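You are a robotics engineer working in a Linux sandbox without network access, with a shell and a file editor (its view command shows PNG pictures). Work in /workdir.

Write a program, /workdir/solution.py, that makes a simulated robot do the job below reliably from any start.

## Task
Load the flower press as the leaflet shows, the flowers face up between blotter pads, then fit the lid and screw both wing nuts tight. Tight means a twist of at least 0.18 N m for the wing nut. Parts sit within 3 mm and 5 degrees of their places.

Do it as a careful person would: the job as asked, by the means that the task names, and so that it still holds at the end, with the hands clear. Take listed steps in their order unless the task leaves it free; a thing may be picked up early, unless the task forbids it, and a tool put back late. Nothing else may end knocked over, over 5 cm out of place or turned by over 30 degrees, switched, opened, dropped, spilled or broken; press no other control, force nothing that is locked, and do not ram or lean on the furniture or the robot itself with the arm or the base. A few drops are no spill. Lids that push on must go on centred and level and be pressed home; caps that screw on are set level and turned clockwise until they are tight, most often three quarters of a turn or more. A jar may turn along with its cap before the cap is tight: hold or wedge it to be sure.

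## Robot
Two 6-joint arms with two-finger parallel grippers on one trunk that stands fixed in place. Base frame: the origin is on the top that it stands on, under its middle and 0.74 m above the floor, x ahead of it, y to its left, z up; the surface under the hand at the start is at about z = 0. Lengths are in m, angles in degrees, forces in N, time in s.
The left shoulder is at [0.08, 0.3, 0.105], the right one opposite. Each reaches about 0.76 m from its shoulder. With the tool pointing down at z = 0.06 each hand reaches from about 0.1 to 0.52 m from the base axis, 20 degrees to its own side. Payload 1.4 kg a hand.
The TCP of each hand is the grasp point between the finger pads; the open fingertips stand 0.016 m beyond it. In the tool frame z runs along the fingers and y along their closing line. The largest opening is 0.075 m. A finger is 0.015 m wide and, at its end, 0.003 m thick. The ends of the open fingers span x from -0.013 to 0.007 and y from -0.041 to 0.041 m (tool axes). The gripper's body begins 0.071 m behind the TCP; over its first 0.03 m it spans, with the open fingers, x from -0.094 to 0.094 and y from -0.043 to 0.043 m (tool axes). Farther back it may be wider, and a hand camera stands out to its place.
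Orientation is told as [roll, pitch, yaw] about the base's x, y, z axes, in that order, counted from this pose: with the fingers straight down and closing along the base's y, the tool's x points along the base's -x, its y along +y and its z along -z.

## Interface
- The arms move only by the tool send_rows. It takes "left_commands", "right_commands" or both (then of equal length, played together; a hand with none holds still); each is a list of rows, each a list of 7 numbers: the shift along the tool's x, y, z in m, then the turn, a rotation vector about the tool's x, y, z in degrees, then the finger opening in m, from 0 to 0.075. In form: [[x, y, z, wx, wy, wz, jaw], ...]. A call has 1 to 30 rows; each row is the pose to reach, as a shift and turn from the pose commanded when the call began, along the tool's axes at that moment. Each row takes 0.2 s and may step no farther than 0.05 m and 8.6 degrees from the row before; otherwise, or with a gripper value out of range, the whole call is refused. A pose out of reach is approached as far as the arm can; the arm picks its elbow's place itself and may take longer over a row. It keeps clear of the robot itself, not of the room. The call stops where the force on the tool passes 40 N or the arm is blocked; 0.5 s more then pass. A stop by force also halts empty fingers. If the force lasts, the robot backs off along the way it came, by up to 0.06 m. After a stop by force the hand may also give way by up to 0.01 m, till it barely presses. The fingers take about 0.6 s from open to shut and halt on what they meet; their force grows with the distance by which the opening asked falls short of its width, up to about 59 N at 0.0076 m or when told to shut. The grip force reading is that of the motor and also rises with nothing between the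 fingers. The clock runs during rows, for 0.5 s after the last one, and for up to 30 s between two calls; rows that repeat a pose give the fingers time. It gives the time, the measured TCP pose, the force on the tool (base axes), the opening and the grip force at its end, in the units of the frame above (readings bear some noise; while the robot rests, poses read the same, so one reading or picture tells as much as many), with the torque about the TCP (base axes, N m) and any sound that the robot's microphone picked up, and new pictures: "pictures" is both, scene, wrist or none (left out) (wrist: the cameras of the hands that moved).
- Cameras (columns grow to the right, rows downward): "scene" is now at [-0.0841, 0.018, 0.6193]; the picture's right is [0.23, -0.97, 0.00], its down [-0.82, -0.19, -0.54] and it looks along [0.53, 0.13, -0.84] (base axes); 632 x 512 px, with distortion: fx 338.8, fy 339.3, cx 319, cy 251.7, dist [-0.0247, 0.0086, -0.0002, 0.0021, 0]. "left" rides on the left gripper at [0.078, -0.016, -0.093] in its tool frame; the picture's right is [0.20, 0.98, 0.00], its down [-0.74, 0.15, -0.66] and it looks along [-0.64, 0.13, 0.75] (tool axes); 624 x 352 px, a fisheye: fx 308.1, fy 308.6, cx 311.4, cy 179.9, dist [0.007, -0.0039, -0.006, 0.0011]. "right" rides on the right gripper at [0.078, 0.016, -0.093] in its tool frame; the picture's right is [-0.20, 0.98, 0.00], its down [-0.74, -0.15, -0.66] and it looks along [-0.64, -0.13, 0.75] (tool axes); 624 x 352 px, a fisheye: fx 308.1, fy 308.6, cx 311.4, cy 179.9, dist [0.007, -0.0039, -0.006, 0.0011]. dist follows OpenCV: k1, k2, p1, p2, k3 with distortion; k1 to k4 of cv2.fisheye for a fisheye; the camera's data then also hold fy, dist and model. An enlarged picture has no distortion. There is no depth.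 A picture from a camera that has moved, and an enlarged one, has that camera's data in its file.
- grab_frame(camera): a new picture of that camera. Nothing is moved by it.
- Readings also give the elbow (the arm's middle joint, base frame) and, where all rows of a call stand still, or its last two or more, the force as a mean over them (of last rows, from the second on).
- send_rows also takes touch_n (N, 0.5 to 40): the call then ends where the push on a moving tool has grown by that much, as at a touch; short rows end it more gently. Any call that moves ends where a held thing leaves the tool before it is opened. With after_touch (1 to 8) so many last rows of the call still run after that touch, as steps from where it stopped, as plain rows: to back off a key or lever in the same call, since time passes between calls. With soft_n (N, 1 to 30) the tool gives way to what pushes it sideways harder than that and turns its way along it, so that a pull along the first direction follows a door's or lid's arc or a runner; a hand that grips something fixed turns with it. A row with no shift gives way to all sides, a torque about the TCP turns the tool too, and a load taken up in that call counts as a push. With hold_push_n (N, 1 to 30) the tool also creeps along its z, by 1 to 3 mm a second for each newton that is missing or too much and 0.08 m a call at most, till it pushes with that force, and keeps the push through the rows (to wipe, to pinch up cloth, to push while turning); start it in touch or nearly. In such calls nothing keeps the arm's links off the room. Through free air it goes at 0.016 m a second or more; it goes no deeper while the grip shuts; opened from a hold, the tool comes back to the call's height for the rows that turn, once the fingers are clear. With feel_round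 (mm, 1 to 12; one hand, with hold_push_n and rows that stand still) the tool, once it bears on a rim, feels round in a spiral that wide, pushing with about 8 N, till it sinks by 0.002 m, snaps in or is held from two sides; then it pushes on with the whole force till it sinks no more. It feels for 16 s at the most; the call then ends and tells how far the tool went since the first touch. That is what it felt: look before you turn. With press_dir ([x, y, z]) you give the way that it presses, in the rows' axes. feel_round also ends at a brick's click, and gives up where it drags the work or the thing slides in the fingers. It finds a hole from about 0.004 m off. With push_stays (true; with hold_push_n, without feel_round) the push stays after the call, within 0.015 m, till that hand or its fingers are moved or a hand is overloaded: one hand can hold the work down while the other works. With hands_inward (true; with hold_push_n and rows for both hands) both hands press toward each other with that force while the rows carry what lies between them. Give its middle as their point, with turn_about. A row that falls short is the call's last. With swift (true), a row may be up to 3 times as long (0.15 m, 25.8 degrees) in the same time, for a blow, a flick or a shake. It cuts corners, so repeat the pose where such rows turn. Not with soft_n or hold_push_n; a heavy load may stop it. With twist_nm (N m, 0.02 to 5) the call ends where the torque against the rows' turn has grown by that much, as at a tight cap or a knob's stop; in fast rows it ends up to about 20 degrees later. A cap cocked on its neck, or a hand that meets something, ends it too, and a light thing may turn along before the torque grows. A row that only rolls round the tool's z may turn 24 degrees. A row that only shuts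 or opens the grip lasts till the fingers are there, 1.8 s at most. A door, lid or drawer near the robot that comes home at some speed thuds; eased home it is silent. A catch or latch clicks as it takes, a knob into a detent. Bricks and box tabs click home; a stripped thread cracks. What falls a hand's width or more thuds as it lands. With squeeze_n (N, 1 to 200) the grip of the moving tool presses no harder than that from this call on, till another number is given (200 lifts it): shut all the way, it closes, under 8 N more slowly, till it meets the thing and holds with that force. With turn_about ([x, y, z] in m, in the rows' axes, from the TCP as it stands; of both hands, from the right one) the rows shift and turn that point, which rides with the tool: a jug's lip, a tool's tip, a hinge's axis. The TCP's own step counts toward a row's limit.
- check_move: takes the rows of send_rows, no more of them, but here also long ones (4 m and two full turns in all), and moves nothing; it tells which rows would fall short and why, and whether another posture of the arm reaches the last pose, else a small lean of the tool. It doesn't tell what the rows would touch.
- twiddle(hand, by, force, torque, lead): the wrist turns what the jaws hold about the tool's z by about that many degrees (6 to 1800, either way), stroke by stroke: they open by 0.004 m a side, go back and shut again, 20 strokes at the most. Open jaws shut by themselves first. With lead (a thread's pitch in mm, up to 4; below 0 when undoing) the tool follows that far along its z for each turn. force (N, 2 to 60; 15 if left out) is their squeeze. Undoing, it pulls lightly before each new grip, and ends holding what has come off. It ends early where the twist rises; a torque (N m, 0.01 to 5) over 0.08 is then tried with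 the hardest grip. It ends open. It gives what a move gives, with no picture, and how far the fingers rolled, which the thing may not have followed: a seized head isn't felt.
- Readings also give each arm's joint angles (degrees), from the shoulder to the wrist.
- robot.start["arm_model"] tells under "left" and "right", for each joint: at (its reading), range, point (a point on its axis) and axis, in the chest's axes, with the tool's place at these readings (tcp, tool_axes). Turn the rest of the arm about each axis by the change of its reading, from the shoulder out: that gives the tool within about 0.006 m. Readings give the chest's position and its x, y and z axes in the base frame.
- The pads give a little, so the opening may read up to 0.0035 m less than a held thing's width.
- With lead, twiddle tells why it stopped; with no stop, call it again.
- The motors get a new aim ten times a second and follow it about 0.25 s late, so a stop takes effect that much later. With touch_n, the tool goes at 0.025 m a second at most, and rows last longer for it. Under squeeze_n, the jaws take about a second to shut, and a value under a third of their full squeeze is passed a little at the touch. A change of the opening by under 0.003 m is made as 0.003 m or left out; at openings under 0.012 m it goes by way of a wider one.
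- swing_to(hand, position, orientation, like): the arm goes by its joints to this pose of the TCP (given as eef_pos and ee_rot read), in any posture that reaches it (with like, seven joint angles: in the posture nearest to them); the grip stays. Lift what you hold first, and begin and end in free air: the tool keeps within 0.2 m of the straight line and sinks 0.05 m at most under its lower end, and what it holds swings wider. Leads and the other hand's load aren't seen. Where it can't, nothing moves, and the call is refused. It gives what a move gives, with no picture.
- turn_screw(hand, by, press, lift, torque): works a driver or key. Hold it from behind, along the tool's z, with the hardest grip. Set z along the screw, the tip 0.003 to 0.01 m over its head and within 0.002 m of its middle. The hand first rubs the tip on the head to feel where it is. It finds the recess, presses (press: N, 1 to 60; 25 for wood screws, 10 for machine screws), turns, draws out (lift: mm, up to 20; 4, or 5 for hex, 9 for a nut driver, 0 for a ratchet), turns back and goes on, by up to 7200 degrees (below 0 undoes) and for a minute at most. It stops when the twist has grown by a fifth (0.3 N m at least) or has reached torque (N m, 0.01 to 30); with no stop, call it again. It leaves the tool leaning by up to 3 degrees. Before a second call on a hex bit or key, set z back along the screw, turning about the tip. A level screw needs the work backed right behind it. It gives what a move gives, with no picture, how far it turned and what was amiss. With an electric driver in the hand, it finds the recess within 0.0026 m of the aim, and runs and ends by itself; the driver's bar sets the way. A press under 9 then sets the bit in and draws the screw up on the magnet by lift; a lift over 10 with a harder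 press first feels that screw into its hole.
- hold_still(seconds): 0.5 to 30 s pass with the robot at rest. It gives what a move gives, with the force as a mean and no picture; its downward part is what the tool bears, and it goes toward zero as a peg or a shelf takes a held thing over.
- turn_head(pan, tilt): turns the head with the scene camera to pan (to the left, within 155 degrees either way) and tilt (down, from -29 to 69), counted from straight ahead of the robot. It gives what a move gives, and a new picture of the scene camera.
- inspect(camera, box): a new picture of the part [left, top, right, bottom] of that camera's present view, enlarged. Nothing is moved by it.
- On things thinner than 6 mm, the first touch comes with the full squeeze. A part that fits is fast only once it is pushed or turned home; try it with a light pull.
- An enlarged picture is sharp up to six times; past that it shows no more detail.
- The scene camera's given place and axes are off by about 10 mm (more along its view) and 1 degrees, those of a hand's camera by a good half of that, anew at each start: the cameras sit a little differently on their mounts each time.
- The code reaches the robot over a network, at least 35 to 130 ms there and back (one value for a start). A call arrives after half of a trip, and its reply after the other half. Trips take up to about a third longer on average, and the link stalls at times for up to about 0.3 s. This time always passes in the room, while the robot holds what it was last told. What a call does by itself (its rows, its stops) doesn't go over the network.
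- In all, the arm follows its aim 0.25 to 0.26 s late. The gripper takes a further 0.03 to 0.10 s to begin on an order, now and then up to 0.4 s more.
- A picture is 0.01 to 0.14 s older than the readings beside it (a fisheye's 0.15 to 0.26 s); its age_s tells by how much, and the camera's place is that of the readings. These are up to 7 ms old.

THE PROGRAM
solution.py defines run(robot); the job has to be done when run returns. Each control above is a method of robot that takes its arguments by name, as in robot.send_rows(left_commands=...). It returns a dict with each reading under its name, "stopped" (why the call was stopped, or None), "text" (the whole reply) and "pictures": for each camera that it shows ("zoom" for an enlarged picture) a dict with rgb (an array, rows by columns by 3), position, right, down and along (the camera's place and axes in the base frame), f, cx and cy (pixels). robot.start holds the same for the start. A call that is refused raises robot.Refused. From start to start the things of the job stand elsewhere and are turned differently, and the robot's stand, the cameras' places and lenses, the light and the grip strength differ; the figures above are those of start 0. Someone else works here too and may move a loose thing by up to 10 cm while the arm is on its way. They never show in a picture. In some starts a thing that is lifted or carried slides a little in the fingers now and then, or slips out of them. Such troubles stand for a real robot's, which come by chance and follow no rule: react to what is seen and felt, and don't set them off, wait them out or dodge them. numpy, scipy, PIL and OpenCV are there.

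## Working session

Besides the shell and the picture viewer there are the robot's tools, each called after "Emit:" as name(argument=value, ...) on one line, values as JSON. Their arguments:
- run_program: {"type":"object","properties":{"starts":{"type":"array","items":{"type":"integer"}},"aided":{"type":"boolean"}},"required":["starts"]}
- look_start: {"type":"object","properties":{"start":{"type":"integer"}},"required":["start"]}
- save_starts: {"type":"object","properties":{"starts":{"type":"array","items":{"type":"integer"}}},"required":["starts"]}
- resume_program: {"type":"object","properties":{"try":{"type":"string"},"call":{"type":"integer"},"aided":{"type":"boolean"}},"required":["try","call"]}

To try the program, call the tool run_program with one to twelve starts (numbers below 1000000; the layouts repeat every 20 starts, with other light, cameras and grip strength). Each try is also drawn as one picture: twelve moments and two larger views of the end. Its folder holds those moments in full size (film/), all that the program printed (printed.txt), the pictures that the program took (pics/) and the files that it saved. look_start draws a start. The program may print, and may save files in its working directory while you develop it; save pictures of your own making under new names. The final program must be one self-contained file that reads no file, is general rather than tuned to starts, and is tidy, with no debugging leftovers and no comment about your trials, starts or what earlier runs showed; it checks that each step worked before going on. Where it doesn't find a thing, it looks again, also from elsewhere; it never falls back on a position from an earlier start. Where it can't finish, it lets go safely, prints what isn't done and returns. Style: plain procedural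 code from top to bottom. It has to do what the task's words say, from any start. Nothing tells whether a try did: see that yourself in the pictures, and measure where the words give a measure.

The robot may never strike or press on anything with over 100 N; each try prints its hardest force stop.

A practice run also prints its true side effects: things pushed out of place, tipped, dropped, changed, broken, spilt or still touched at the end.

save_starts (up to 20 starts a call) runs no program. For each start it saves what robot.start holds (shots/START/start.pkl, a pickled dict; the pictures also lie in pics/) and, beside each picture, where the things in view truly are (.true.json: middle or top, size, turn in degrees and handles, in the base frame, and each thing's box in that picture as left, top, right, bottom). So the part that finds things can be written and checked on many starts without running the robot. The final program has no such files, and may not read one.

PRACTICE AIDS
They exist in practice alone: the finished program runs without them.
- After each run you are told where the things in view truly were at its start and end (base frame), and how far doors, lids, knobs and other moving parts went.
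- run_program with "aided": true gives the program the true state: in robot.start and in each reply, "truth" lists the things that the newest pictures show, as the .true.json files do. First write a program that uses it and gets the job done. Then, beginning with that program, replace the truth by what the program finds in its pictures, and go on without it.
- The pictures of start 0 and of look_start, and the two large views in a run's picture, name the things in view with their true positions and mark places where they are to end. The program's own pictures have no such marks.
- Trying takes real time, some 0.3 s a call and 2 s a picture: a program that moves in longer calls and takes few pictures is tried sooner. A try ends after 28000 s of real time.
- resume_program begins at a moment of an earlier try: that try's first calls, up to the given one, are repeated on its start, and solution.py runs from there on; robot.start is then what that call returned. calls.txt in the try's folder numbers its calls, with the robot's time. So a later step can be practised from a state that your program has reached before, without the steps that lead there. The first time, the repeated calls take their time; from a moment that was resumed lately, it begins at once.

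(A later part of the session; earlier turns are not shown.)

```bash
cd /workdir && cat src/50_calib.py src/55_bench.py
```

```text
# ---------------------------------------------------------------- first survey and calibration

LOOSE = (0.012, 0.012, 0.012, 5 * DEG, 5 * DEG, 5 * DEG)
BENCH, BENCH_HALF = np.array([0.35, 0.15, 0.0]), (0.27, 0.50)


def board_tint(view, points):
    """The commonest hue among the brighter of these points, which is the board's."""
    pixels = project(view, points.reshape(-1, 1, 3))
    smooth = [cv2.GaussianBlur(channel, (0, 0), 1.5) for channel in (view.red, view.yellow, view.light)]
    red, yellow, light, clear = (sample(channel, pixels)[:, 0] for channel in smooth + [view.clear])
    keep = (clear > 0.99) & (light >= np.median(light[clear > 0.99]))
    hues = np.c_[red, yellow][keep][::max(1, keep.sum() // 1500)]
    near = np.abs(hues[:, None] - hues[None]).max(-1) < 0.04
    return np.median(hues[near[near.sum(1).argmax()]], 0)


def find_slabs(look, kind, count, avoid=(), top=None, least=0.6):
    """Looks for slabs of a kind that lie on the bench, or at about the height top."""
    wide = look(box_corners(BENCH_HALF[0] + 0.05, BENCH_HALF[1] + 0.05, 0, 0.02) + BENCH)
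    found = []

    def new(T):
        return not any(np.all(np.abs(apply(inverse(other), T[:3, 3])[:2]) < (0.08, 0.02))
                       for other in [*avoid, *(fit.T for fit in found)])

    for guess in slab_candidates(wide, kind, BENCH, *BENCH_HALF, top or RESTING_TOP[kind], count + 5):
        if len(found) < count and new(guess) and guess[0, 3] < job.back[0]:
            view = look(apply(guess, box_corners(0.125, 0.06, -0.02, 0.08)))
            fit = fit_slab(view, kind, guess, LOOSE, WIDE_SEARCH)
            if fit.share > least and fit.count > 60 and new(fit.T):
                found.append(fit)
    return found


def first_survey():
    """Finds base, lid and pads; what the scene camera saw of them goes into the calibration."""
    job.scene_tint = None
    middle = ground_grid((0.33, 0.03), 0.15, 0.2, BOARD_TOP, 0.006)
    job.scene_tint = board_tint(scene_view(middle.reshape(-1, 3)), middle)
    job.marks, job.sightings, job.back = [], [], (0.55, 0.0)
    for kind, count in (("lid", 1), ("base", 1), ("pad", 4)):
        fits = find_slabs(scene_view, kind, count, [mark.T for mark in job.marks])
        if not fits:
            raise Trouble("the %s was not found" % kind)
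        for fit in fits:
            job.marks.append(Bag(kind=kind, T=level(*fit.T[:2, 3], RESTING_TOP[kind], heading(fit.T))))
            add_sighting(None, job.scene_given, len(job.marks) - 1, fit)
    adjust()


def add_sighting(arm, camera, index, fit):
    noise = np.diag(np.array([3e-4] * 3 + [0.08 * DEG] * 3) ** 2)
    covariance = np.linalg.inv(fit.information + np.eye(6)) + noise
    job.sightings.append(Bag(arm=arm, index=index, seen=inverse(camera) @ fit.T,
                             joints=arm and (arm.motor.copy(), arm.slack.copy()),
                             whiten=np.linalg.cholesky(np.linalg.inv(covariance)).T))


def eye(arm, motor, slack, errors):
    """Where a hand's camera would be with these errors."""
    T = chain(arm.model, links(arm, motor, slack, errors))[0]
    return stand(arm, errors) @ T @ nudged(arm.mount, errors[10:16])


def sight_fingertips(arm, views):
    """Finds the ends of the open fingers, which stay dark in all of the hand's pictures."""
    view = Bag(lens=arm.lens, T=arm.eye)
    light = np.max([v.light for v in views], 0)
    arm.tips = []
    for side in (-1, 1):
        end = np.array([FINGER_END[0], side * (OPEN / 2 + FINGER_END[1]), TIP])
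        expected, ahead = project(view, [end, end + (0.001, 0, 0.001)])
        grid = expected + np.stack(np.meshgrid(np.arange(-35, 35, 0.25), np.arange(-35, 50, 0.25)), -1)
        patch = sample(light, grid)
        dark = patch < 0.65 * np.percentile(patch[-80:], 10) + 0.35 * np.percentile(patch[:140], 50)
        labels = cv2.connectedComponents(dark.astype(np.uint8))[1]
        if dark[-1].any():
            finger = grid[labels == np.bincount(labels[-1][dark[-1]]).argmax()]
            outward = unit(ahead - expected)
            far = finger @ outward
            middle = finger[far > far.max() - 1.0].mean(0)
            arm.tips.append((end, middle + outward * (far.max() - middle @ outward)))


def adjust():
    """Finds the errors of arms and cameras, and the slabs' places, that best explain all sightings."""
    size, scene_spread = len(ERROR_MEAN), np.array([0.01] * 3 + [1 * DEG] * 3)

    def unpack(x):
        marks = [level(px, py, mark.T[2, 3], yaw) for mark, (px, py, yaw) in zip(job.marks, x[2 * size + 6:].reshape(-1, 3))]
        return {"left": x[:size], "right": x[size:2 * size]}, x[2 * size:2 * size + 6], marks

    def misses(x):
        errors, scene, marks = unpack(x)
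        terms = [(e - ERROR_MEAN) / ERROR_SPREAD for e in errors.values()] + [scene / scene_spread]
        for arm in job.arms:
            camera = nudged(arm.mount, errors[arm.name][10:16])
            terms += [(project(Bag(lens=arm.lens, T=camera), end) - pixel) / 0.5 for end, pixel in arm.tips]
        cameras = {}
        for s in job.sightings:
            key = s.arm and s.joints[0].tobytes()
            if key not in cameras:
                cameras[key] = eye(s.arm, *s.joints, errors[s.arm.name]) if s.arm else nudged(job.scene_given, scene)
            miss = s.whiten @ gap(cameras[key] @ s.seen, marks[s.index])
            terms.append(miss / (1 + miss @ miss / 16) ** 0.25)
        return np.concatenate(terms)

    start = np.r_[job.left.errors, job.right.errors, job.scene_errors,
                  np.ravel([(*mark.T[:2, 3], heading(mark.T)) for mark in job.marks])]
    result = least_squares(misses, start, method="lm", x_scale=0.01, ftol=1e-4)
    errors, job.scene_errors, marks = unpack(result.x)
    for arm in job.arms:
        set_errors(arm, errors[arm.name])
    for mark, T in zip(job.marks, marks):
        mark.T = T
    job.misfit = np.linalg.norm(result.fun[-6 * len(job.sightings):].reshape(-1, 6), axis=1)


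def swing_view(view):
    """Turns a hand camera's assumed pose till the slabs' colours lie where the slabs are."""
    maps = {kind: cv2.GaussianBlur((2 * likeness(view, kind) - 1) * view.clear, (0, 0), 3) for kind in ("pad", "lid")}
    groups = []
    for mark in job.marks:
        length, width, _ = SLAB[mark.kind]
        for grow, sign in ((-0.007, 1), (0.009, -1)):
            rim = ([(x * length, y * (width + grow), 0) for x in np.linspace(-0.9, 0.9, 7) for y in (-1, 1)]
                   + [(x * (length + grow), y * width, 0) for x in (-1, 1) for y in (-0.6, 0, 0.6)])
            groups.append((maps["pad" if mark.kind == "pad" else "lid"], apply(mark.T, rim) - view.T[:3, 3], sign))
    best = np.zeros(3)
    for step, count in ((1.5 * DEG, 6), (0.5 * DEG, 2)):
        ticks = np.arange(-count, count + 1) * step
        turns = best + np.stack(np.meshgrid(ticks, ticks, ticks), -1).reshape(-1, 3)
        spins = np.array([spin(turn) for turn in turns])
        score = sum(sign * sample(image, project(view, rays @ spins + view.T[:3, 3])).sum(1)
                    for image, rays, sign in groups)
        best = turns[(score - 100 * (turns ** 2).sum(1)).argmax()]
    view.T = nudged(view.T, np.r_[0, 0, 0, best])


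def sight_marks(arm, views):
    """Adds what a hand's camera sees of the slabs to the sightings."""
    view = hand_view(arm)
    if arm.tint is None:
        base = next(mark.T for mark in job.marks if mark.kind == "base")
        arm.tint = board_tint(view, ground_grid(base[:2, 3] - (0.03, 0.12), 0.12, 0.16, BOARD_TOP, 0.005))
        view = hand_view(arm)
    views.append(view)
    swing_view(view)
    count = 0
    for index, mark in enumerate(job.marks):
        if np.linalg.norm(mark.T[:3, 3] - view.T[:3, 3]) < 0.45:
            fit = fit_slab(view, mark.kind, mark.T, LOOSE)
            if fit.share > 0.75 and fit.count > 55:
                add_sighting(arm, view.T, index, fit)
                count += 1
    return count


def view_pose(arm, target, yaw, lean=0.0, roll=0.0, height=TRAVEL_Z, ahead=24 * DEG):
    """A pose at this height from which the hand's camera sees the target above the fingertips."""
    R = hand_axes(yaw, lean, roll)
    ray, offset = R @ (-np.sin(ahead), 0.1 * -np.sign(arm.mount[1, 3]), np.cos(ahead)), R @ arm.mount[:3, 3]
    return pose(R, target - ray * (target[2] - height - offset[2]) / ray[2] - offset)


def calibrate():
    """Shows each hand's camera the slabs from several postures."""
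    base, lid = (next(mark.T[:3, 3] for mark in job.marks if mark.kind == kind) for kind in ("base", "lid"))
    pads = sorted((mark.T[:3, 3] for mark in job.marks if mark.kind == "pad"), key=lambda p: p[0])
    rack, kit = np.mean(pads, 0), (2 * base + lid) / 3
    plans = {"left": [(kit + (0, 0.05, 0), -60, 22, 0, 0.16), (rack, -85, 0, 0, 0.12), (rack, 0, 0, 0, 0.12),
                      (rack, 80, 0, 0, 0.10), (pads[0], -60, 0, 0, 0.07), (pads[-1], -90, 0, 0, 0.07),
                      (rack, -90, 15, 0, 0.08), (rack, 70, 15, 10, 0.12), (pads[-1], -10, 20, 0, 0.10),
                      (base + (0, 0.05, 0), -90, 0, 0, 0.13), (base - (0, 0.04, 0), -90, 0, 0, 0.13),
                      (kit, -10, 0, 0, 0.13), (kit, 45, 0, 0, 0.13)],
             "right": [(kit, 55, 32, 0, 0.16), (kit, 90, 25, 0, 0.14), (kit, 30, 25, 0, 0.14),
                       (base, 70, 42, 0, 0.17), (base - (0, 0.05, 0), 100, 10, 0, 0.13),
                       (base - (0, 0.05, 0), 60, 12, -15, 0.13), (kit, 75, 38, 15, 0.13),
                       (base - (0, 0.03, 0), 120, 25, 0, 0.14), (base - (0, 0.03, 0), 0, 15, 25, 0.14)]}
    for arm in job.arms:
        good, views = 0, []
        for target, yaw, lean, roll, height in plans[arm.name]:
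            goal = leaned(arm, view_pose(arm, target, yaw * DEG, lean * DEG, roll * DEG, height), 25 * DEG,
                          margin=5 * DEG)
            if goal is None:
                continue
            try:
                travel(arm, goal, 0.135 if good < 2 or arm is job.right else height, exact=True, pictures="wrist")
            except Mishap:
                back_off(arm)
                continue
            if sight_marks(arm, views):
                good += 1
                if good in (1, 2, 4, 7):
                    adjust()
        if good < 4:
            raise Trouble("the %s arm could not be calibrated" % arm.name)
        sight_fingertips(arm, views)
        adjust()
        park(arm)


def set_up(robot):
    job.robot = robot
    job.arms = job.left, job.right = [make_arm(name, robot.start) for name in ("left", "right")]
    job.scene_given = camera_pose(robot.start["pictures"]["scene"])
    job.scene_lens = lens_of(robot.start["pictures"]["scene"])
    job.scene_errors, job.travel_z = np.zeros(6), TRAVEL_Z


# ---------------------------------------------------------------- what lies on the bench

def lookouts():
    """Ways to look at the bench, each more thorough than the last; they take points and give a view."""
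    yield scene_view
    for arm in job.arms:
        park(arm)
    yield scene_view
    for arm, places in ((job.left, ((0.4, 0.1), (0.18, 0.05), (0.45, 0.35), (0.25, 0.45))),
                        (job.right, ((0.42, -0.1), (0.25, -0.1), (0.35, -0.3)))):
        for place in places:
            goal = leaned(arm, view_pose(arm, np.r_[place, 0], azimuth(arm, place), 10 * DEG, height=0.15), 30 * DEG)
            if goal is not None:
                travel(arm, goal, exact=True, jaw=OPEN)
                yield lambda points: hand_view(arm, points)
        park(arm)


def survey(look):
    """Brings the lists of loose flowers and nuts up to date wherever the bench can be seen."""
    centre, half = np.array([0.33, 0.06, 0.0]), (0.28, 0.42)
    view = look(box_corners(*half, 0, 0.02) + centre)
    hide(view, apply(job.press, box_corners(0.1, 0.028, 0, job.stack + FLOWER_H * bool(job.layer))))
    for side in job.nuts_on:
        hide(view, apply(job.press, box_corners(0.02, 0.02, job.stack, job.stack + 0.03) + (side * BOLT_X, 0, 0)))
    seen = []
    for kind, count in job.wanted.items():
        found = (spots(view, "brass", centre, half, 0.015, 0.009, 0.25) if kind == "nut"
                 else spots(view, kind, centre, half, 0.013, 0.017, 0.35))
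        found = [spot for spot in found if spot.p[0] < job.back[0] + 0.04 and failures_at(spot.p) < 6
                 and all(apart(spot.p, thing.p) > 0.026 for thing in seen if kind == "nut")]
        seen += [Bag(kind=kind, **vars(spot)) for spot in found[:count]]
    hidden = [thing for thing in job.things if all(apart(thing.p, other.p) > 0.03 for other in seen)
              and sample(view.clear, project(view, ring(0.025, 0, 8) + thing.p)[:, None]).min() < 0.5]
    job.things = seen + hidden
    keep("survey", view, things=job.things)


def failures_at(place, arm=None):
    return sum(apart(place, other) < 0.02 and arm in (None, name) for other, name in job.failures)


def find_thing(kind):
    """The loose flower of this colour, or the nut, that is easiest to take."""
    def doubt(thing):
        return failures_at(thing.p) + 10 * max(0, (0.35 if kind == "nut" else 0.62) - thing.score)

    best = None
    for patience, look in enumerate(lookouts()):
        survey(look)
        best = min((thing for thing in job.things if thing.kind == kind), default=None,
                   key=lambda thing: apart(thing.p, job.left.points[0]) + 0.2 * doubt(thing))
        if best is not None and doubt(best) <= 3 * patience:
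            return best
    if best is None:
        raise Trouble("no %s was found" % (kind if kind == "nut" else kind + " flower"))
    return best


def map_board():
    """Notes the places that lie well within the spread of the kit, and so on its board."""
    places = [thing.p[:2] for thing in job.things if thing.score > 0.6] + [mark.T[:2, 3] for mark in job.marks]
    places += [T[:2, 3] for T in job.slabs["pad"]]
    hull = cv2.convexHull(np.array(places, np.float32))
    grid = ground_grid(np.mean(places, 0), 0.3, 0.3, BOARD_TOP, 0.005).reshape(-1, 3)
    job.board = grid[[cv2.pointPolygonTest(hull, (float(x), float(y)), True) > 0.022 for x, y, _ in grid]]


def slab_points(kind, z):
    length, width, _ = SLAB[kind]
    return np.array([(x, y, z) for x in np.linspace(-length, length, 19) for y in np.linspace(-width, width, 7)])


def bolt_points():
    return apply(job.press, [(x, 0, z) for x in (-BOLT_X, BOLT_X) for z in np.linspace(0, BOLT_TOP - RESTING_TOP["base"], 13)])


def obstacles(ignore=None):
    """Points all over what stands on the bench."""
    points = [bolt_points(), apply(job.press, np.vstack([slab_points("base", 0), slab_points("pad", job.stack)]))]
    points += [apply(T, slab_points(kind, 0)) for kind, poses in job.slabs.items() for T in poses]
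    points += [apply(job.press, ring(0.017, BOLT_TOP - 0.005, 16) + (side * BOLT_X, 0, 0)) for side in job.nuts_on]
    for thing in job.things + job.layer:
        if thing is not ignore:
            radius, z = (0.016, 0.008) if thing.kind == "nut" else (FLOWER_R, 0.004)
            points += [ring(radius, z, 16) + thing.p, ring(radius / 2, z, 6) + thing.p]
    return np.vstack(points)


def hand_gap(T, jaw, points):
    """How near a hand comes to these points; what lies between the open fingers counts as clear."""
    x, y, z = apply(inverse(T), points[points[:, 2] > apply(T, HAND_CORNERS)[:, 2].min() - 0.002]).T
    up, aside = TIP - z, np.abs(y)
    body = np.max([np.abs(x) - 0.1, aside - 0.045, z + 0.071], 0)
    roots = np.max([np.abs(x + 0.05) - 0.045, aside - jaw / 2 - 0.03, z + 0.055], 0)
    fingers = np.max([-up, x - 0.007, -0.8 * (x + 0.005 + 0.7 * up), 0.012 - aside, aside - jaw / 2 - 0.003 - 0.27 * up], 0)
    return np.min([body, roots, fingers], initial=1.0)


def leaflet_gap(arm, T, jaw):
    """How near a hand and its wrist come to the leaflet, which leans away behind the kit."""
    wrist = apply(T, WRIST)
    motor = wrist - 0.016 * UP + 0.11 * unit((wrist - arm.points[0]) * [1, 1, 0])
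    corners = [(x, side * (jaw / 2 + 0.03), -0.055) for x in (-0.094, 0.0) for side in (-1, 1)] + [(0.1, 0, -0.075)]
    x, y, z = np.vstack([apply(T, corners), motor]).T
    return np.maximum(0.82 * (job.back[0] + 0.7 * z - x), job.back[1] - y).min()


def crowding(arm, T, jaw, points):
    """A cost that grows as a hand in this pose gets close to other things."""
    near, leaflet = hand_gap(T, jaw, points), leaflet_gap(arm, T, jaw)
    return sum(slope * max(0, room - gap_) for gap_, room, slope in
               ((near, 0.008, 100), (near, 0.002, 500), (leaflet, 0.018, 150), (leaflet, 0.006, 500)))


def free_place():
    """A clear place on the board that both hands reach well."""
    room = cKDTree(obstacles()[:, :2]).query(job.board[:, :2])[0]
    far = np.max([np.linalg.norm(job.board[:, :2] - arm.points[0][:2], axis=1) for arm in job.arms], 0)
    press = np.linalg.norm(np.maximum(np.abs(apply(inverse(job.press), job.board))[:, :2] - SLAB["base"][:2], 0), axis=1)
    cost = (0.1 * far + np.maximum(0, far - 0.42) + 8 * np.maximum(0, 0.04 - room) + 2 * np.maximum(0, 0.07 - press)
            + 0.02 * np.array([failures_at(place) for place in job.board]))
    return job.board[cost.argmin()]


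def hand_over(place, tip_z, yaw, lean=0.0):
    """The tool's pose with the lowest corners of its fingertips at a height, round a place."""
    R = hand_axes(yaw, lean)
    grip = np.r_[place[:2], tip_z + 0.003 + 0.005 * np.sin(abs(lean))]
    return pose(R, grip - R @ (0, 0, TIP - 0.003))


def first_in_reach(arm, options, margin=6 * DEG):
    """The cheapest of these grips that the arm can take and lift from; or None."""
    return next((grip for grip in sorted(options, key=lambda grip: grip.cost)
                 if all(reach(arm, raised(grip.T, dz), margin) is not None for dz in (0.035, 0))), None)


def easiest_grip(arm, place, tip_z, jaw, leans, ignore=None, dislike=lambda yaw: 0.0):
    """The best pose for a hand round a place, with its cost; or None."""
    points, way, options = obstacles(ignore), azimuth(arm, place), []
    for turn in np.arange(-120, 121, 5) * DEG:
        for lean in leans:
            T = hand_over(place, tip_z, way + turn, lean)
            cost = 0.1 * abs(turn) + 2 * lean + 0.8 * (lean > 0 or arm is job.right) + dislike(way + turn)
            options.append(Bag(T=T, arm=arm, cost=cost + crowding(arm, T, jaw, points)))
    return first_in_reach(arm, options)


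def carry(arm, goal):
    """Takes a small thing to a pose by the lowest way that leads clear of the press and its bolts."""
    here, points, bolts = tool(arm), obstacles(), bolt_points()
    z = max(here[2, 3] + 0.02, goal[2, 3], 0.062)
    side = np.sign(apply(inverse(job.press), arm.points[0])[1])
    corner, gate, middle = apply(job.press, [(0.17, 0.09 * side, 0), (-0.005, 0.075 * side, 0), (-0.005, 0, 0)])
    for via in ([], [middle], [gate, middle], [corner, gate, middle], [middle, gate]):
        way = [raised(here, z - here[2, 3])] + [pose(goal[:3, :3], np.r_[p[:2], z]) for p in [*via, goal[:3, 3]]]
        poses = [nudged(a, gap(b, a) * share) for a, b in zip(way, way[1:]) for share in np.linspace(0, 1, 25)]
        if (all(hand_gap(T, arm.width, points) > 0.006 and leaflet_gap(arm, T, arm.width) > 0.006
                and min(apart(apply(T, (0, 0, TIP)), bolt) for bolt in bolts[::13]) > 0.027 for T in poses)
                and all(reach(arm, T) is not None for T in way)):
            dbg("low way", len(via))
            return move(arm, way + [goal], step=0.025, exact=True)
    travel(arm, goal, step=0.025, exact=True)


def lean_of(T):
    return np.arcsin(T[:3, 2] @ (np.cos(facing(T)), np.sin(facing(T)), 0))


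def put_aside(arm, dislike=lambda yaw: 0.0):
    """Sets down on a clear place whatever small thing a hand still holds, and lifts the hand clear."""
    if arm.jaw == 0 and arm.width > 0.008:
        grip = easiest_grip(arm, free_place(), BOARD_TOP + 0.003, FLOWER_JAW, [lean_of(tool(arm))], dislike=dislike)
        try:
            if grip is not None:
                travel(arm, above(arm, grip.T, 0.018), step=0.025, exact=True)
                approach(arm, grip.T, 0.002)
        except Mishap:
            pass
    back_off(arm)


def tip_over(arm, lean, extent):
    """Swings the hand to a far lean, low over a clear part of the board, and lets its load fall over.

    Extent is how far the load reaches below the fingertips.
    """
    points, bolts, options = obstacles(), bolt_points()[::13], []
    room, board = cKDTree(points[:, :2]), cKDTree(job.board[:, :2])
    height = max(0.005 - (HAND_CORNERS @ hand_axes(0, lean).T)[:, 2].min(), extent + 0.002 + TIP * np.cos(lean))
    for place in job.board[::7]:
        for yaw in np.arange(0, 360, 15) * DEG:
            T = pose(hand_axes(yaw, lean), place + height * UP)
            landing, body, wrist = apply(T, [(0, 0, 0), (0, 0, -0.11), WRIST])
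            cost = 100 * max(0, 0.055 - room.query(landing[:2])[0]) + 10 * board.query(body[:2])[0] + failures_at(place)
            if cost < 4 and 0.16 < apart(wrist, arm.points[0]) < 0.45 and min(apart(wrist, bolt) for bolt in bolts) > 0.11:
                options.append(Bag(T=T, cost=cost + crowding(arm, T, FLOWER_JAW, points)))
    for option in sorted(options, key=lambda option: option.cost):
        high = raised(option.T, job.travel_z - option.T[2, 3])
        upright = leaned(arm, pose(hand_axes(facing(high)), high[:3, 3]), 20 * DEG)
        if option.cost < 5 and upright is not None and all(reach(arm, T, 5 * DEG) is not None for T in (option.T, high)):
            dbg("tip over at", option.T[:3, 3], "yaw %.0f cost %.1f" % (facing(high) / DEG, option.cost))
            travel(arm, upright, step=0.025)
            move(arm, [high, raised(option.T, 0.02)], 0.02)
            move(arm, [raised(tool(arm), option.T[2, 3] - tool(arm)[2, 3])], 0.005)
            dbg("release", mm(gap(option.T, tool(arm))), arm.width, arm.reply[arm.name + "_contact_force"])
            set_jaw(arm, FLOWER_JAW)
            return move(arm, [high, upright], 0.02)
    raise Mishap("there is no room to turn it over")


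def back_off(arm):
    """Opens the fingers a little and lifts the hand clear."""
    if arm.jaw < arm.width - 0.001 or arm.jaw == 0:
        set_jaw(arm, min(OPEN, arm.width + 0.016))
    way = way_up(arm, tool(arm), job.travel_z)
    try:
        if way:
            move(arm, way, step=0.015)
    except Mishap:
        pass
    get_in_step(arm)


def attempts(count, what):
    """Counts the attempts at a step, and gives the step up after the last."""
    yield from range(count)
    raise Trouble(what)
```

```bash
cd /workdir && cat src/60_slabs.py src/70_flowers.py
```

```text
# ---------------------------------------------------------------- the press, its pads and its lid

NEAR = (0.004, 0.004, 0.001, 0.3 * DEG, 0.3 * DEG, 2 * DEG)
ON_TOP = (0.003, 0.003, 0.003, 2 * DEG, 2 * DEG, 2 * DEG)
HELD = (0.006, 0.006, 0.004, 6 * DEG, 6 * DEG, 4 * DEG)


def set_press(T):
    """Notes the base's pose, with its x the way the left hand faces when it works there."""
    way = azimuth(job.left, T[:2, 3]) - 20 * DEG
    job.press = level(*T[:2, 3], RESTING_TOP["base"], way + wrap(heading(T) - way, np.pi))


def stack_top():
    return RESTING_TOP["base"] + job.stack


def find_press():
    """Looks for a press that has been moved, by the slab on its top."""
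    for look in lookouts():
        loose = [T for poses in job.slabs.values() for T in poses]
        for fit in find_slabs(look, job.top_kind, 2, loose, stack_top(), 0.45):
            if abs(fit.T[2, 3] - stack_top()) < 0.012:
                set_press(fit.T)
                park(job.right)
                return
    raise Trouble("the press was not found")


def look_at_press():
    """Finds the base anew with the left hand's camera, and gives the view."""
    arm = job.left
    park(job.right)
    for _ in attempts(3, "the press could not be made out"):
        goal = hand_over(apply(job.press, (-0.073, -0.02, 0)), job.travel_z - TIP, heading(job.press) + 11 * DEG)
        travel(arm, leaned(arm, goal, 30 * DEG) if reach(arm, goal) is None else goal, exact=True, jaw=arm.jaw and OPEN)
        view = hand_view(arm, apply(job.press, box_corners(0.115, 0.05, -0.015, 0.075)))
        keep("press", view, T=job.press, stack=job.stack)
        rim = Bag(**vars(view))
        if job.stack:
            hide(rim, apply(job.press, box_corners(0.1, 0.028, 0, job.stack + FLOWER_H)), 4)
        for side in job.nuts_on:
            hide(rim, apply(job.press, box_corners(0.017, 0.017, job.stack, job.stack + 0.028) + (side * BOLT_X, 0, 0)))
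        for spread, searches in ((NEAR, SEARCH), (3 * np.array(NEAR), WIDE_SEARCH)):
            fit = fit_slab(rim, "base", job.press, spread, searches, bolts_from=job.stack)
            dbg("press %.2f" % fit.share, fit.count, mm(gap(fit.T, job.press)))
            if fit.share > 0.7 and fit.count > 30:
                set_press(fit.T)
                return view
        find_press()


def next_slab(kind):
    """The pose of the loose pad or lid that is to go on next."""
    if not job.slabs[kind]:
        for look in lookouts():
            job.slabs[kind] = [fit.T for fit in find_slabs(look, kind, 1, [job.press])]
            if job.slabs[kind]:
                break
        else:
            raise Trouble("the %s was not found" % kind)
        park(job.right)
    job.slabs[kind].sort(key=lambda T: -T[0, 3])
    return job.slabs[kind].pop(0)


def over_press(kind, hold, underside):
    """The tool's pose that holds the slab level and true to the bolts, with its underside at a height."""
    T = level(*job.press[:2, 3], underside + SLAB[kind][2], heading(job.press))
    return T @ level(0, 0, 0, 0 if hold[0, 0] < 0 else np.pi) @ inverse(hold)


def slab_grip(kind, T):
    """The pose in which the left hand best takes a resting slab across its width."""
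    arm, points, options = job.left, obstacles(), []
    floor = BOARD_TOP if T[2, 3] - SLAB[kind][2] > 0.004 else 0.0
    slope = np.arcsin(T[2, 0]) * (tilt(T) > 2 * DEG)
    for yaw, sense in ((heading(T), 1), (heading(T) + np.pi, -1)):
        for shift in np.arange(-0.04, 0.041, 0.01):
            for lean in np.array([0, 7, 14, 21]) * DEG:
                place = apply(T, (shift, 0, 0))
                tip_z = max(place[2] - (0.0075 if kind == "pad" else 0.0095), floor + 0.0015)
                grip = hand_over(place, tip_z, yaw, lean + sense * slope)
                hover, down = (over_press(kind, inverse(grip) @ T, z) for z in (BOLT_TOP + 0.018, stack_top()))
                cost = (20 * abs(shift) + 3 * lean + 0.1 * abs(wrap(yaw - heading(job.press)))
                        + crowding(arm, grip, OPEN, points) + crowding(arm, down, OPEN, bolt_points())
                        + 10 * (reach(arm, hover) is None))
                options.append(Bag(T=grip, cost=cost))
    grip = first_in_reach(arm, options, 4 * DEG)
    if grip is None:
        raise Mishap("the %s lies out of reach" % kind)
    dbg("grip cost %.1f" % grip.cost, mm(apply(inverse(T), grip.T[:3, 3])), "tilt %.0f yaw %.0f" % (tilt(grip.T) / DEG, facing(grip.T) / DEG))
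    return grip.T


def holds_slab(kind):
    return job.left.jaw == 0 and abs(job.left.width - 2 * SLAB[kind][1] + 0.001) < 0.004


def take_slab(kind, T):
    """Picks up a pad or the lid; gives its pose in the hand and the pose in which it was taken."""
    arm, grip = job.left, slab_grip(kind, T)
    for looks in range(3):
        travel(arm, above(arm, grip, 0.035), exact=True, jaw=OPEN)
        view = hand_view(arm, apply(T, box_corners(0.11, 0.04, -0.005, 0.005)))
        fit = fit_slab(view, kind, T, LOOSE, WIDE_SEARCH)
        keep("take_" + kind, view, T0=T, T=fit.T)
        dbg("take", kind, "%.2f" % fit.share, fit.count, mm(gap(fit.T, T)))
        if fit.share < 0.65:
            raise Mishap("the %s is no longer where it was" % kind)
        T, grip = fit.T, slab_grip(kind, fit.T)
        if np.linalg.norm(gap(grip, tool(arm))[3:]) < 20 * DEG:
            break
    approach(arm, grip, 0.0012, 0.016, span=0.04)
    set_jaw(arm, 0.0, squeeze_n=25)
    dbg("width", arm.width, arm.reply["left_grasp_force"])
    if not holds_slab(kind):
        raise Mishap("the %s was not gripped" % kind)
    return inverse(tool(arm)) @ T, tool(arm)


def slab_in_hand(kind, hold):
    """Looks how the held slab sits in the hand now."""
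    arm, tip = job.left, pose(p=(0, 0, TIP - 0.004))
    if not holds_slab(kind):
        raise Mishap("the %s slipped out" % kind)
    view, fits = hand_view(arm, apply(tool(arm) @ hold, box_corners(0.115, 0.035, -0.015, 0.015))), []
    for shift, pitch in ((0, 0), (0, 9), (0, -9), (0.012, 0), (-0.012, 0), (0, 18), (0, -18)):
        slid = nudged(tip, np.array([shift, 0, 0, 0, pitch * DEG, 0])) @ inverse(tip)
        fits.append(fit_slab(view, kind, tool(arm) @ slid @ hold, HELD, WIDE_SEARCH))
        if fits[-1].share > 0.8:
            break
    fit = max(fits, key=lambda fit: fit.share)
    keep("held_" + kind, view, T0=tool(arm) @ hold, T=fit.T)
    dbg("held", kind, "%.2f" % fit.share, fit.count, len(fits), mm(gap(fit.T, tool(arm) @ hold)))
    if fit.share < 0.6:
        raise Mishap("the %s has slid in the hand" % kind)
    return inverse(tool(arm)) @ fit.T


def swing_over(goal, **options):
    """Carries a held slab to a pose above the bolts; a wide turn is made well clear of the leaflet."""
    arm = job.left
    here, via = tool(arm), np.r_[arm.points[0][:2] + (0.25, 0.02), TRAVEL_Z + 0.004]
    way = way_up(arm, here, via[2])
    if abs(wrap(facing(here) - facing(goal))) > 45 * DEG:
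        way += [T for T in (pose(here[:3, :3], via), pose(goal[:3, :3], via)) if reach(arm, T) is not None]
    move(arm, way + way_up(arm, goal, TRAVEL_Z)[::-1] + [goal], 0.025, **options)


def fit_over_bolts(kind, hold):
    """Carries the held slab to the press, threads it on both bolts and sets it down."""
    arm = job.left
    swing_over(above(arm, over_press(kind, hold, BOLT_TOP + 0.003), 0.011), exact=True)
    for attempt in range(6):
        hold = slab_in_hand(kind, hold)
        aside = 0.0012 * (attempt > 1) * np.array([np.cos(attempt * np.pi / 2), np.sin(attempt * np.pi / 2), 0, 0, 0, 0])
        approach(arm, nudged(over_press(kind, hold, BOLT_TOP + 0.003), aside), 0.0005, 0.009, hold[:3, 3], BOLT_X)
        move(arm, [raised(tool(arm), -0.012)], 0.003)
        dbg("first", mm(gap(over_press(kind, hold, BOLT_TOP - 0.009) @ hold, tool(arm) @ hold)))
        hold = slab_in_hand(kind, hold)
        if apply(tool(arm) @ hold, [(x, 0, -SLAB[kind][2]) for x in (-BOLT_X, BOLT_X)])[:, 2].max() < BOLT_TOP - 0.004:
            break
        dbg("MISSED")
        keep("scene_miss", scene_view(apply(job.press, box_corners(0.125, 0.06, -0.02, 0.08))), T=tool(arm) @ hold, press=job.press)
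        move(arm, [raised(tool(arm), 0.015), above(arm, over_press(kind, hold, BOLT_TOP + 0.003), 0.011)], 0.005, exact=True)
    else:
        raise Mishap("the %s would not go over the bolts" % kind)
    bed = job.top + (0.002 if job.stack == 0 else 0.0008 + FLOWER_H * bool(job.layer))
    move(arm, [raised(tool(arm), over_press(kind, hold, bed)[2, 3] - tool(arm)[2, 3])], 0.005)
    dbg("down", mm(gap(over_press(kind, hold, bed) @ hold, tool(arm) @ hold)))
    set_jaw(arm, 0.07)
    move(arm, [raised(tool(arm), 0.015)], 0.005)


def put_back(kind, grip):
    """Takes a slab that is still in the hand back to where it was picked up."""
    try:
        if holds_slab(kind):
            swing_over(raised(grip, 0.02))
            move(job.left, [raised(grip, 0.003)], 0.005)
    except Mishap:
        pass


def slab_is_on(kind):
    """Looks whether a new slab lies true on the stack, and notes it if so."""
    below = job.stack
    job.stack += SLAB[kind][2] + FLOWER_H * bool(job.layer)
    view = look_at_press()
    fit = fit_slab(view, kind, raised(job.press, job.stack), ON_TOP, holes=False)
    off = gap(fit.T, raised(job.press, job.stack))
    dbg("on top", kind, "%.2f" % fit.share, fit.count, mm(off))
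    if fit.share < 0.7 or np.abs(off[:2]).max() > 0.003 or abs(off[2]) > 0.004 or tilt(fit.T) > 3 * DEG:
        job.stack = below
        return False
    job.top, job.top_kind, job.layer = fit.T[2, 3], kind, []
    return True


def add_slab(kind):
    """Puts a pad or the lid on the stack."""
    colour = job.layer and job.layer[0].kind
    for attempt in attempts(6, "the %s could not be fitted" % kind):
        grip = None
        try:
            if attempt and colour:
                add_flowers(colour)
            elif attempt or job.stack == 0:
                look_at_press()
            hold, grip = take_slab(kind, next_slab(kind))
            fit_over_bolts(kind, hold)
        except Mishap as mishap:
            dbg("MISHAP", mishap)
            keep("scene_mishap", scene_view(box_corners(0.2, 0.3, 0, 0.02) + (0.33, 0.2, 0)))
            if grip is not None:
                put_back(kind, grip)
            back_off(job.left)
        if grip is not None and slab_is_on(kind):
            return


# ---------------------------------------------------------------- flowers

LYING = (0.006, 0.006, 0.005, 20 * DEG, 20 * DEG, 1e-3)
LEVEL = (0.004, 0.004, 0.0002, 0.5 * DEG, 0.5 * DEG, 1e-3)
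LAID = (0.004, 0.004, 0.0003, 10 * DEG, 10 * DEG, 1e-3)
PINCHED = (0.004, 0.004, 0.001, 8 * DEG, 8 * DEG, 1e-3)
FLOWER_MIDDLE = np.array([0, 0, FLOWER_H / 2])
FLOWER_SQUEEZE = 2
LEANS = np.arange(0, 31, 5) * DEG
SCOOP_LEAN, FLIP_LEAN, SCOOP_AHEAD = 40 * DEG, -65 * DEG, (-0.0012, 0, 0.001)


def is_scooping(T):
    return tilt(T) > (LEANS[-1] + SCOOP_LEAN) / 2


def hide_bolts(view, above_z):
    for x in (-BOLT_X, BOLT_X):
        hide(view, apply(job.press, box_corners(0.0035, 0.0035, above_z - RESTING_TOP["base"],
                                                BOLT_TOP - RESTING_TOP["base"]) + (x, 0, 0)))


def flower_view(arm, T):
    view = hand_view(arm, box_corners(0.04, 0.04, -0.008, 0.015) + T[:3, 3])
    hide_bolts(view, T[2, 3] + FLOWER_H)
    return view


def see_flower(arm, colour, T, spread):
    """Fits a loose flower near this pose in a close picture from a hand."""
    view = flower_view(arm, T)
    near = spots(view, colour, T[:3, 3], (0.022, 0.022), T[2, 3] + 0.005, 0.017, 0.3)
    fit = fit_flower(view, colour, pose(T[:3, :3], np.r_[near[0].p[:2], T[2, 3]]), spread) if near else None
    keep("flower", view, T0=T, T=fit and fit.T, colour=colour)
    if fit:
        dbg("see", colour, "%.2f %.2f" % (fit.cover, fit.snug), fit.face_down, fit.anchored, mm(gap(fit.T, T)[:3]), mm(fit.T[:3, 3]), "tilt %.0f" % (tilt(fit.T) / DEG))
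    if fit is None or fit.cover < 0.8 or fit.snug < (0.4 if fit.anchored else 0.6):
        raise Mishap("the flower is no longer where it was")
    z = min((0, BOARD_TOP, RESTING_TOP["lid"], RESTING_TOP["pad"], job.top), key=lambda z: abs(z - fit.T[2, 3]))
    if tilt(fit.T) < 8 * DEG and abs(z - fit.T[2, 3]) < 0.0035 and not is_scooping(tool(arm)):
        fit.T = fit_flower(view, colour, pose(p=np.r_[fit.T[:2, 3], z]), LEVEL).T
    return fit


def flower_in_hand(arm, colour, hold):
    """Looks how the held flower, which the fingers squash a little, sits in the hand now."""
    if arm.width < 0.02:
        raise Mishap("the flower slipped out")
    T, across = tool(arm) @ hold, hold[1, :3]
    view = flower_view(arm, T)
    fit = fit_flower(view, colour, T, PINCHED, np.eye(3) - np.outer(across, across) * (1 - arm.width / FLOWER_R / 2))
    keep("heldflower", view, T0=T, T=fit.T, colour=colour, hold=hold, width=arm.width)
    dbg("in hand %.2f %.2f" % (fit.cover, fit.snug), fit.face_down, fit.anchored, mm(gap(fit.T, T)))
    return inverse(tool(arm)) @ fit.T if fit.cover > 0.75 and fit.snug > (0.3 if fit.anchored else 0.6) else hold


def flower_grip(arm, flower, T, face_down=False):
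    """The way in which a hand takes a flower: a tilted one across its slope, one face down with a far lean."""
    tilted, middle, now = tilt(T) > 8 * DEG, apply(T, FLOWER_MIDDLE), facing(tool(arm))
    tip_z = max(BOARD_TOP + 0.0005, middle[2] - 0.003) if tilted else T[2, 3] + 0.002
    close, failures = apart(tool(arm)[:3, 3], middle) < 0.04, failures_at(middle, arm.name)

    def dislike(yaw):
        slope = abs(T[:3, 2] @ (-np.sin(yaw), np.cos(yaw), 0)) * tilted
        return (12 * slope + 0.5 * close * abs(wrap(yaw - now)) + 0.6 * failures
                + 0.2 * min(failures, 1) * np.cos(2 * yaw + 2 * failures))

    if face_down and not tilted:
        scoop = easiest_grip(arm, middle, tip_z - 0.0007, FLOWER_JAW, [SCOOP_LEAN], flower, dislike)
        if scoop is not None and scoop.cost < 5:
            scoop.T = scoop.T @ pose(p=SCOOP_AHEAD)
            return scoop
    return easiest_grip(arm, middle, tip_z, FLOWER_JAW, LEANS, flower, dislike)


def look_at_flower(arm, flower):
    """Takes the hand over a flower; gives the flower's fit and the pose in which to take it."""
    fit = Bag(T=pose(p=flower.p - FLOWER_MIDDLE), face_down=False)
    for looks in range(4):
        grip = flower_grip(arm, flower, fit.T, fit.face_down)
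        if grip is None:
            raise Mishap("the flower lies out of reach")
        if looks == 3 or looks and np.linalg.norm(gap(grip.T, tool(arm))[3:]) < 12 * DEG:
            return fit, grip.T
        travel(arm, above(arm, grip.T, 0.03), None if apart(tool(arm)[:3, 3], flower.p) > 0.04 else 0,
               exact=True, jaw=FLOWER_JAW)
        fit = see_flower(arm, flower.kind, fit.T, LAID if flower.p[2] > job.top else LYING)
        flower.p = apply(fit.T, FLOWER_MIDDLE)


def pinch_flower(arm, T):
    """Shuts the fingers lightly on a flower; gives its pose in the hand."""
    width = set_jaw(arm, 0.0, squeeze_n=FLOWER_SQUEEZE)
    dbg("width", width, arm.reply[arm.name + "_grasp_force"])
    if not 0.026 < width < 0.042:
        raise Mishap("the flower was not gripped")
    hold = inverse(tool(arm)) @ T
    hold[1, 3] -= apply(hold, FLOWER_MIDDLE)[1]
    return hold


def flower_goal(hold, place, R):
    """The tool's pose, with these axes, in which the held flower hangs just over a place."""
    rim = apply(hold, np.vstack([ring(0.017, 0), ring(0.017, FLOWER_H)]))
    lowest = (np.vstack([rim, box_corners(0.005, 0.02, 0, TIP)]) @ R.T)[:, 2].min()
    return pose(R, np.r_[place[:2] - (R @ apply(hold, FLOWER_MIDDLE))[:2], place[2] + 0.0012 - lowest])


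def set_flower_down(arm, colour, hold, place, R, tolerance):
    """Carries the held flower to a place, with the hand's axes R, and lets it go there."""
    carry(arm, above(arm, flower_goal(hold, place, R), 0.018))
    hold = flower_in_hand(arm, colour, hold)
    approach(arm, flower_goal(hold, place, R), tolerance)
    set_jaw(arm, FLOWER_JAW - 0.004)
    move(arm, [raised(tool(arm), 0.02)], 0.008)


def pass_flower(arm, colour, hold):
    """Lays the held flower flat on the board where the left hand can take it straight."""
    place, lean = free_place(), lean_of(tool(arm))
    grip = easiest_grip(arm, place, BOARD_TOP + 0.002, FLOWER_JAW, [lean])
    if grip is None:
        raise Mishap("there is no way to put the flower down")
    dbg("pass to", place, "lean %.0f" % (lean / DEG))
    set_flower_down(arm, colour, hold, place, grip.T[:3, :3], 0.002)
    job.things.append(Bag(kind=colour, p=place + FLOWER_MIDDLE, score=1.0))


def fetch_flower(flower, place):
    """Brings a flower to its place on the pad, or first to where the left hand can take it straight.

    Tells whether the pad is to be looked at again.
    """
    grips = [flower_grip(arm, flower, pose(p=flower.p - FLOWER_MIDDLE)) for arm in job.arms]
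    grips = grips[:1] if flower.p[2] > job.top and grips[0] else grips
    arm = min(filter(None, grips), key=lambda grip: grip.cost, default=Bag(arm=job.left)).arm
    dbg("flower", flower.kind, flower.p, "%.2f" % flower.score, arm.name, [g and round(float(g.cost), 1) for g in grips], len(job.things))
    try:
        park(job.right if arm is job.left else job.left)
        fit, grip = look_at_flower(arm, flower)
        approach(arm, grip, 0.0009 if is_scooping(grip) else 0.0014, 0.014)
        hold = pinch_flower(arm, fit.T)
        job.things = [thing for thing in job.things if thing is not flower]
        if arm is job.left and tilt(hold) < 6 * DEG and tilt(grip) < 3 * DEG and not fit.face_down:
            set_flower_down(arm, flower.kind, hold, place, hand_axes(heading(job.press)), 0.0007)
            return True
        if is_scooping(grip):
            tip_over(arm, FLIP_LEAN, FLOWER_R)
            park(arm)
        else:
            pass_flower(arm, flower.kind, hold)
        return flower.p[2] > job.top
    except Mishap as mishap:
        dbg("MISHAP", mishap)
        job.failures.append((flower.p, arm.name))
        job.things = [thing for thing in job.things if thing is not flower]
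        put_aside(arm)
        return arm is job.left


def look_at_layer(colour):
    """Looks at the top pad; gives the places that are still empty and the flowers that lie amiss."""
    view, top = look_at_press(), raised(job.press, job.stack)
    near = [spot.p for spot in spots(view, colour, top[:3, 3], (0.12, 0.12), top[2, 3] + 0.005, 0.017, 0.45)
            if np.all(np.abs(apply(inverse(top), spot.p)[:2]) < SLAB["pad"][:2])]
    bare = Bag(**vars(view))
    for p in near:
        hide(bare, flower_cloud() * 1.1 + p - FLOWER_MIDDLE)
    pad = fit_slab(bare, "pad", top, ON_TOP, holes=False)
    dbg("pad %.2f" % pad.share, pad.count, mm(gap(pad.T, top)))
    if pad.share > 0.6:
        top = nudged(top, gap(pad.T, top) * (0.5, 0.5, 1, 0, 0, 0.5))
    places = [apply(top, (k * SPOT_PITCH, 0, 0)) for k in (-1, 1, 0)]
    job.top, job.layer, strays = top[2, 3], [], []
    hide_bolts(view, job.top + FLOWER_H)
    for p in near:
        fit = fit_flower(view, colour, pose(p=np.r_[p[:2], job.top]), LAID)
        flower = Bag(kind=colour, p=apply(fit.T, FLOWER_MIDDLE), score=1.0)
        off = min(apart(flower.p, place) for place in places)
        dbg("  laid %.2f %.2f" % (fit.cover, fit.snug), fit.face_down, fit.anchored, mm(apply(inverse(top), flower.p)[:2]), "tilt %.0f" % (tilt(fit.T) / DEG))
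        (job.layer if off < 0.0018 and tilt(fit.T) < 10 * DEG and not fit.face_down else strays).append(flower)
    job.wanted[colour] = 3 - len(job.layer)
    return [place for place in places if all(apart(flower.p, place) > 0.01 for flower in job.layer)], strays


def add_flowers(colour):
    """Lays three flowers of a colour on the top pad, and sets right any that lie amiss."""
    changed = True
    for _ in attempts(24, "the %s flowers could not all be laid" % colour):
        try:
            if changed:
                empty, strays = look_at_layer(colour)
            if not empty:
                return
            if strays:
                job.things += strays
                fetch_flower(strays[0], min(empty, key=lambda place: apart(place, strays[0].p)))
                job.things = [thing for thing in job.things if all(thing is not stray for stray in strays)]
            else:
                changed = fetch_flower(find_thing(colour), empty[0])
        except Mishap as mishap:
            dbg("MISHAP outer", mishap)
            for arm in job.arms:
                back_off(arm)
```

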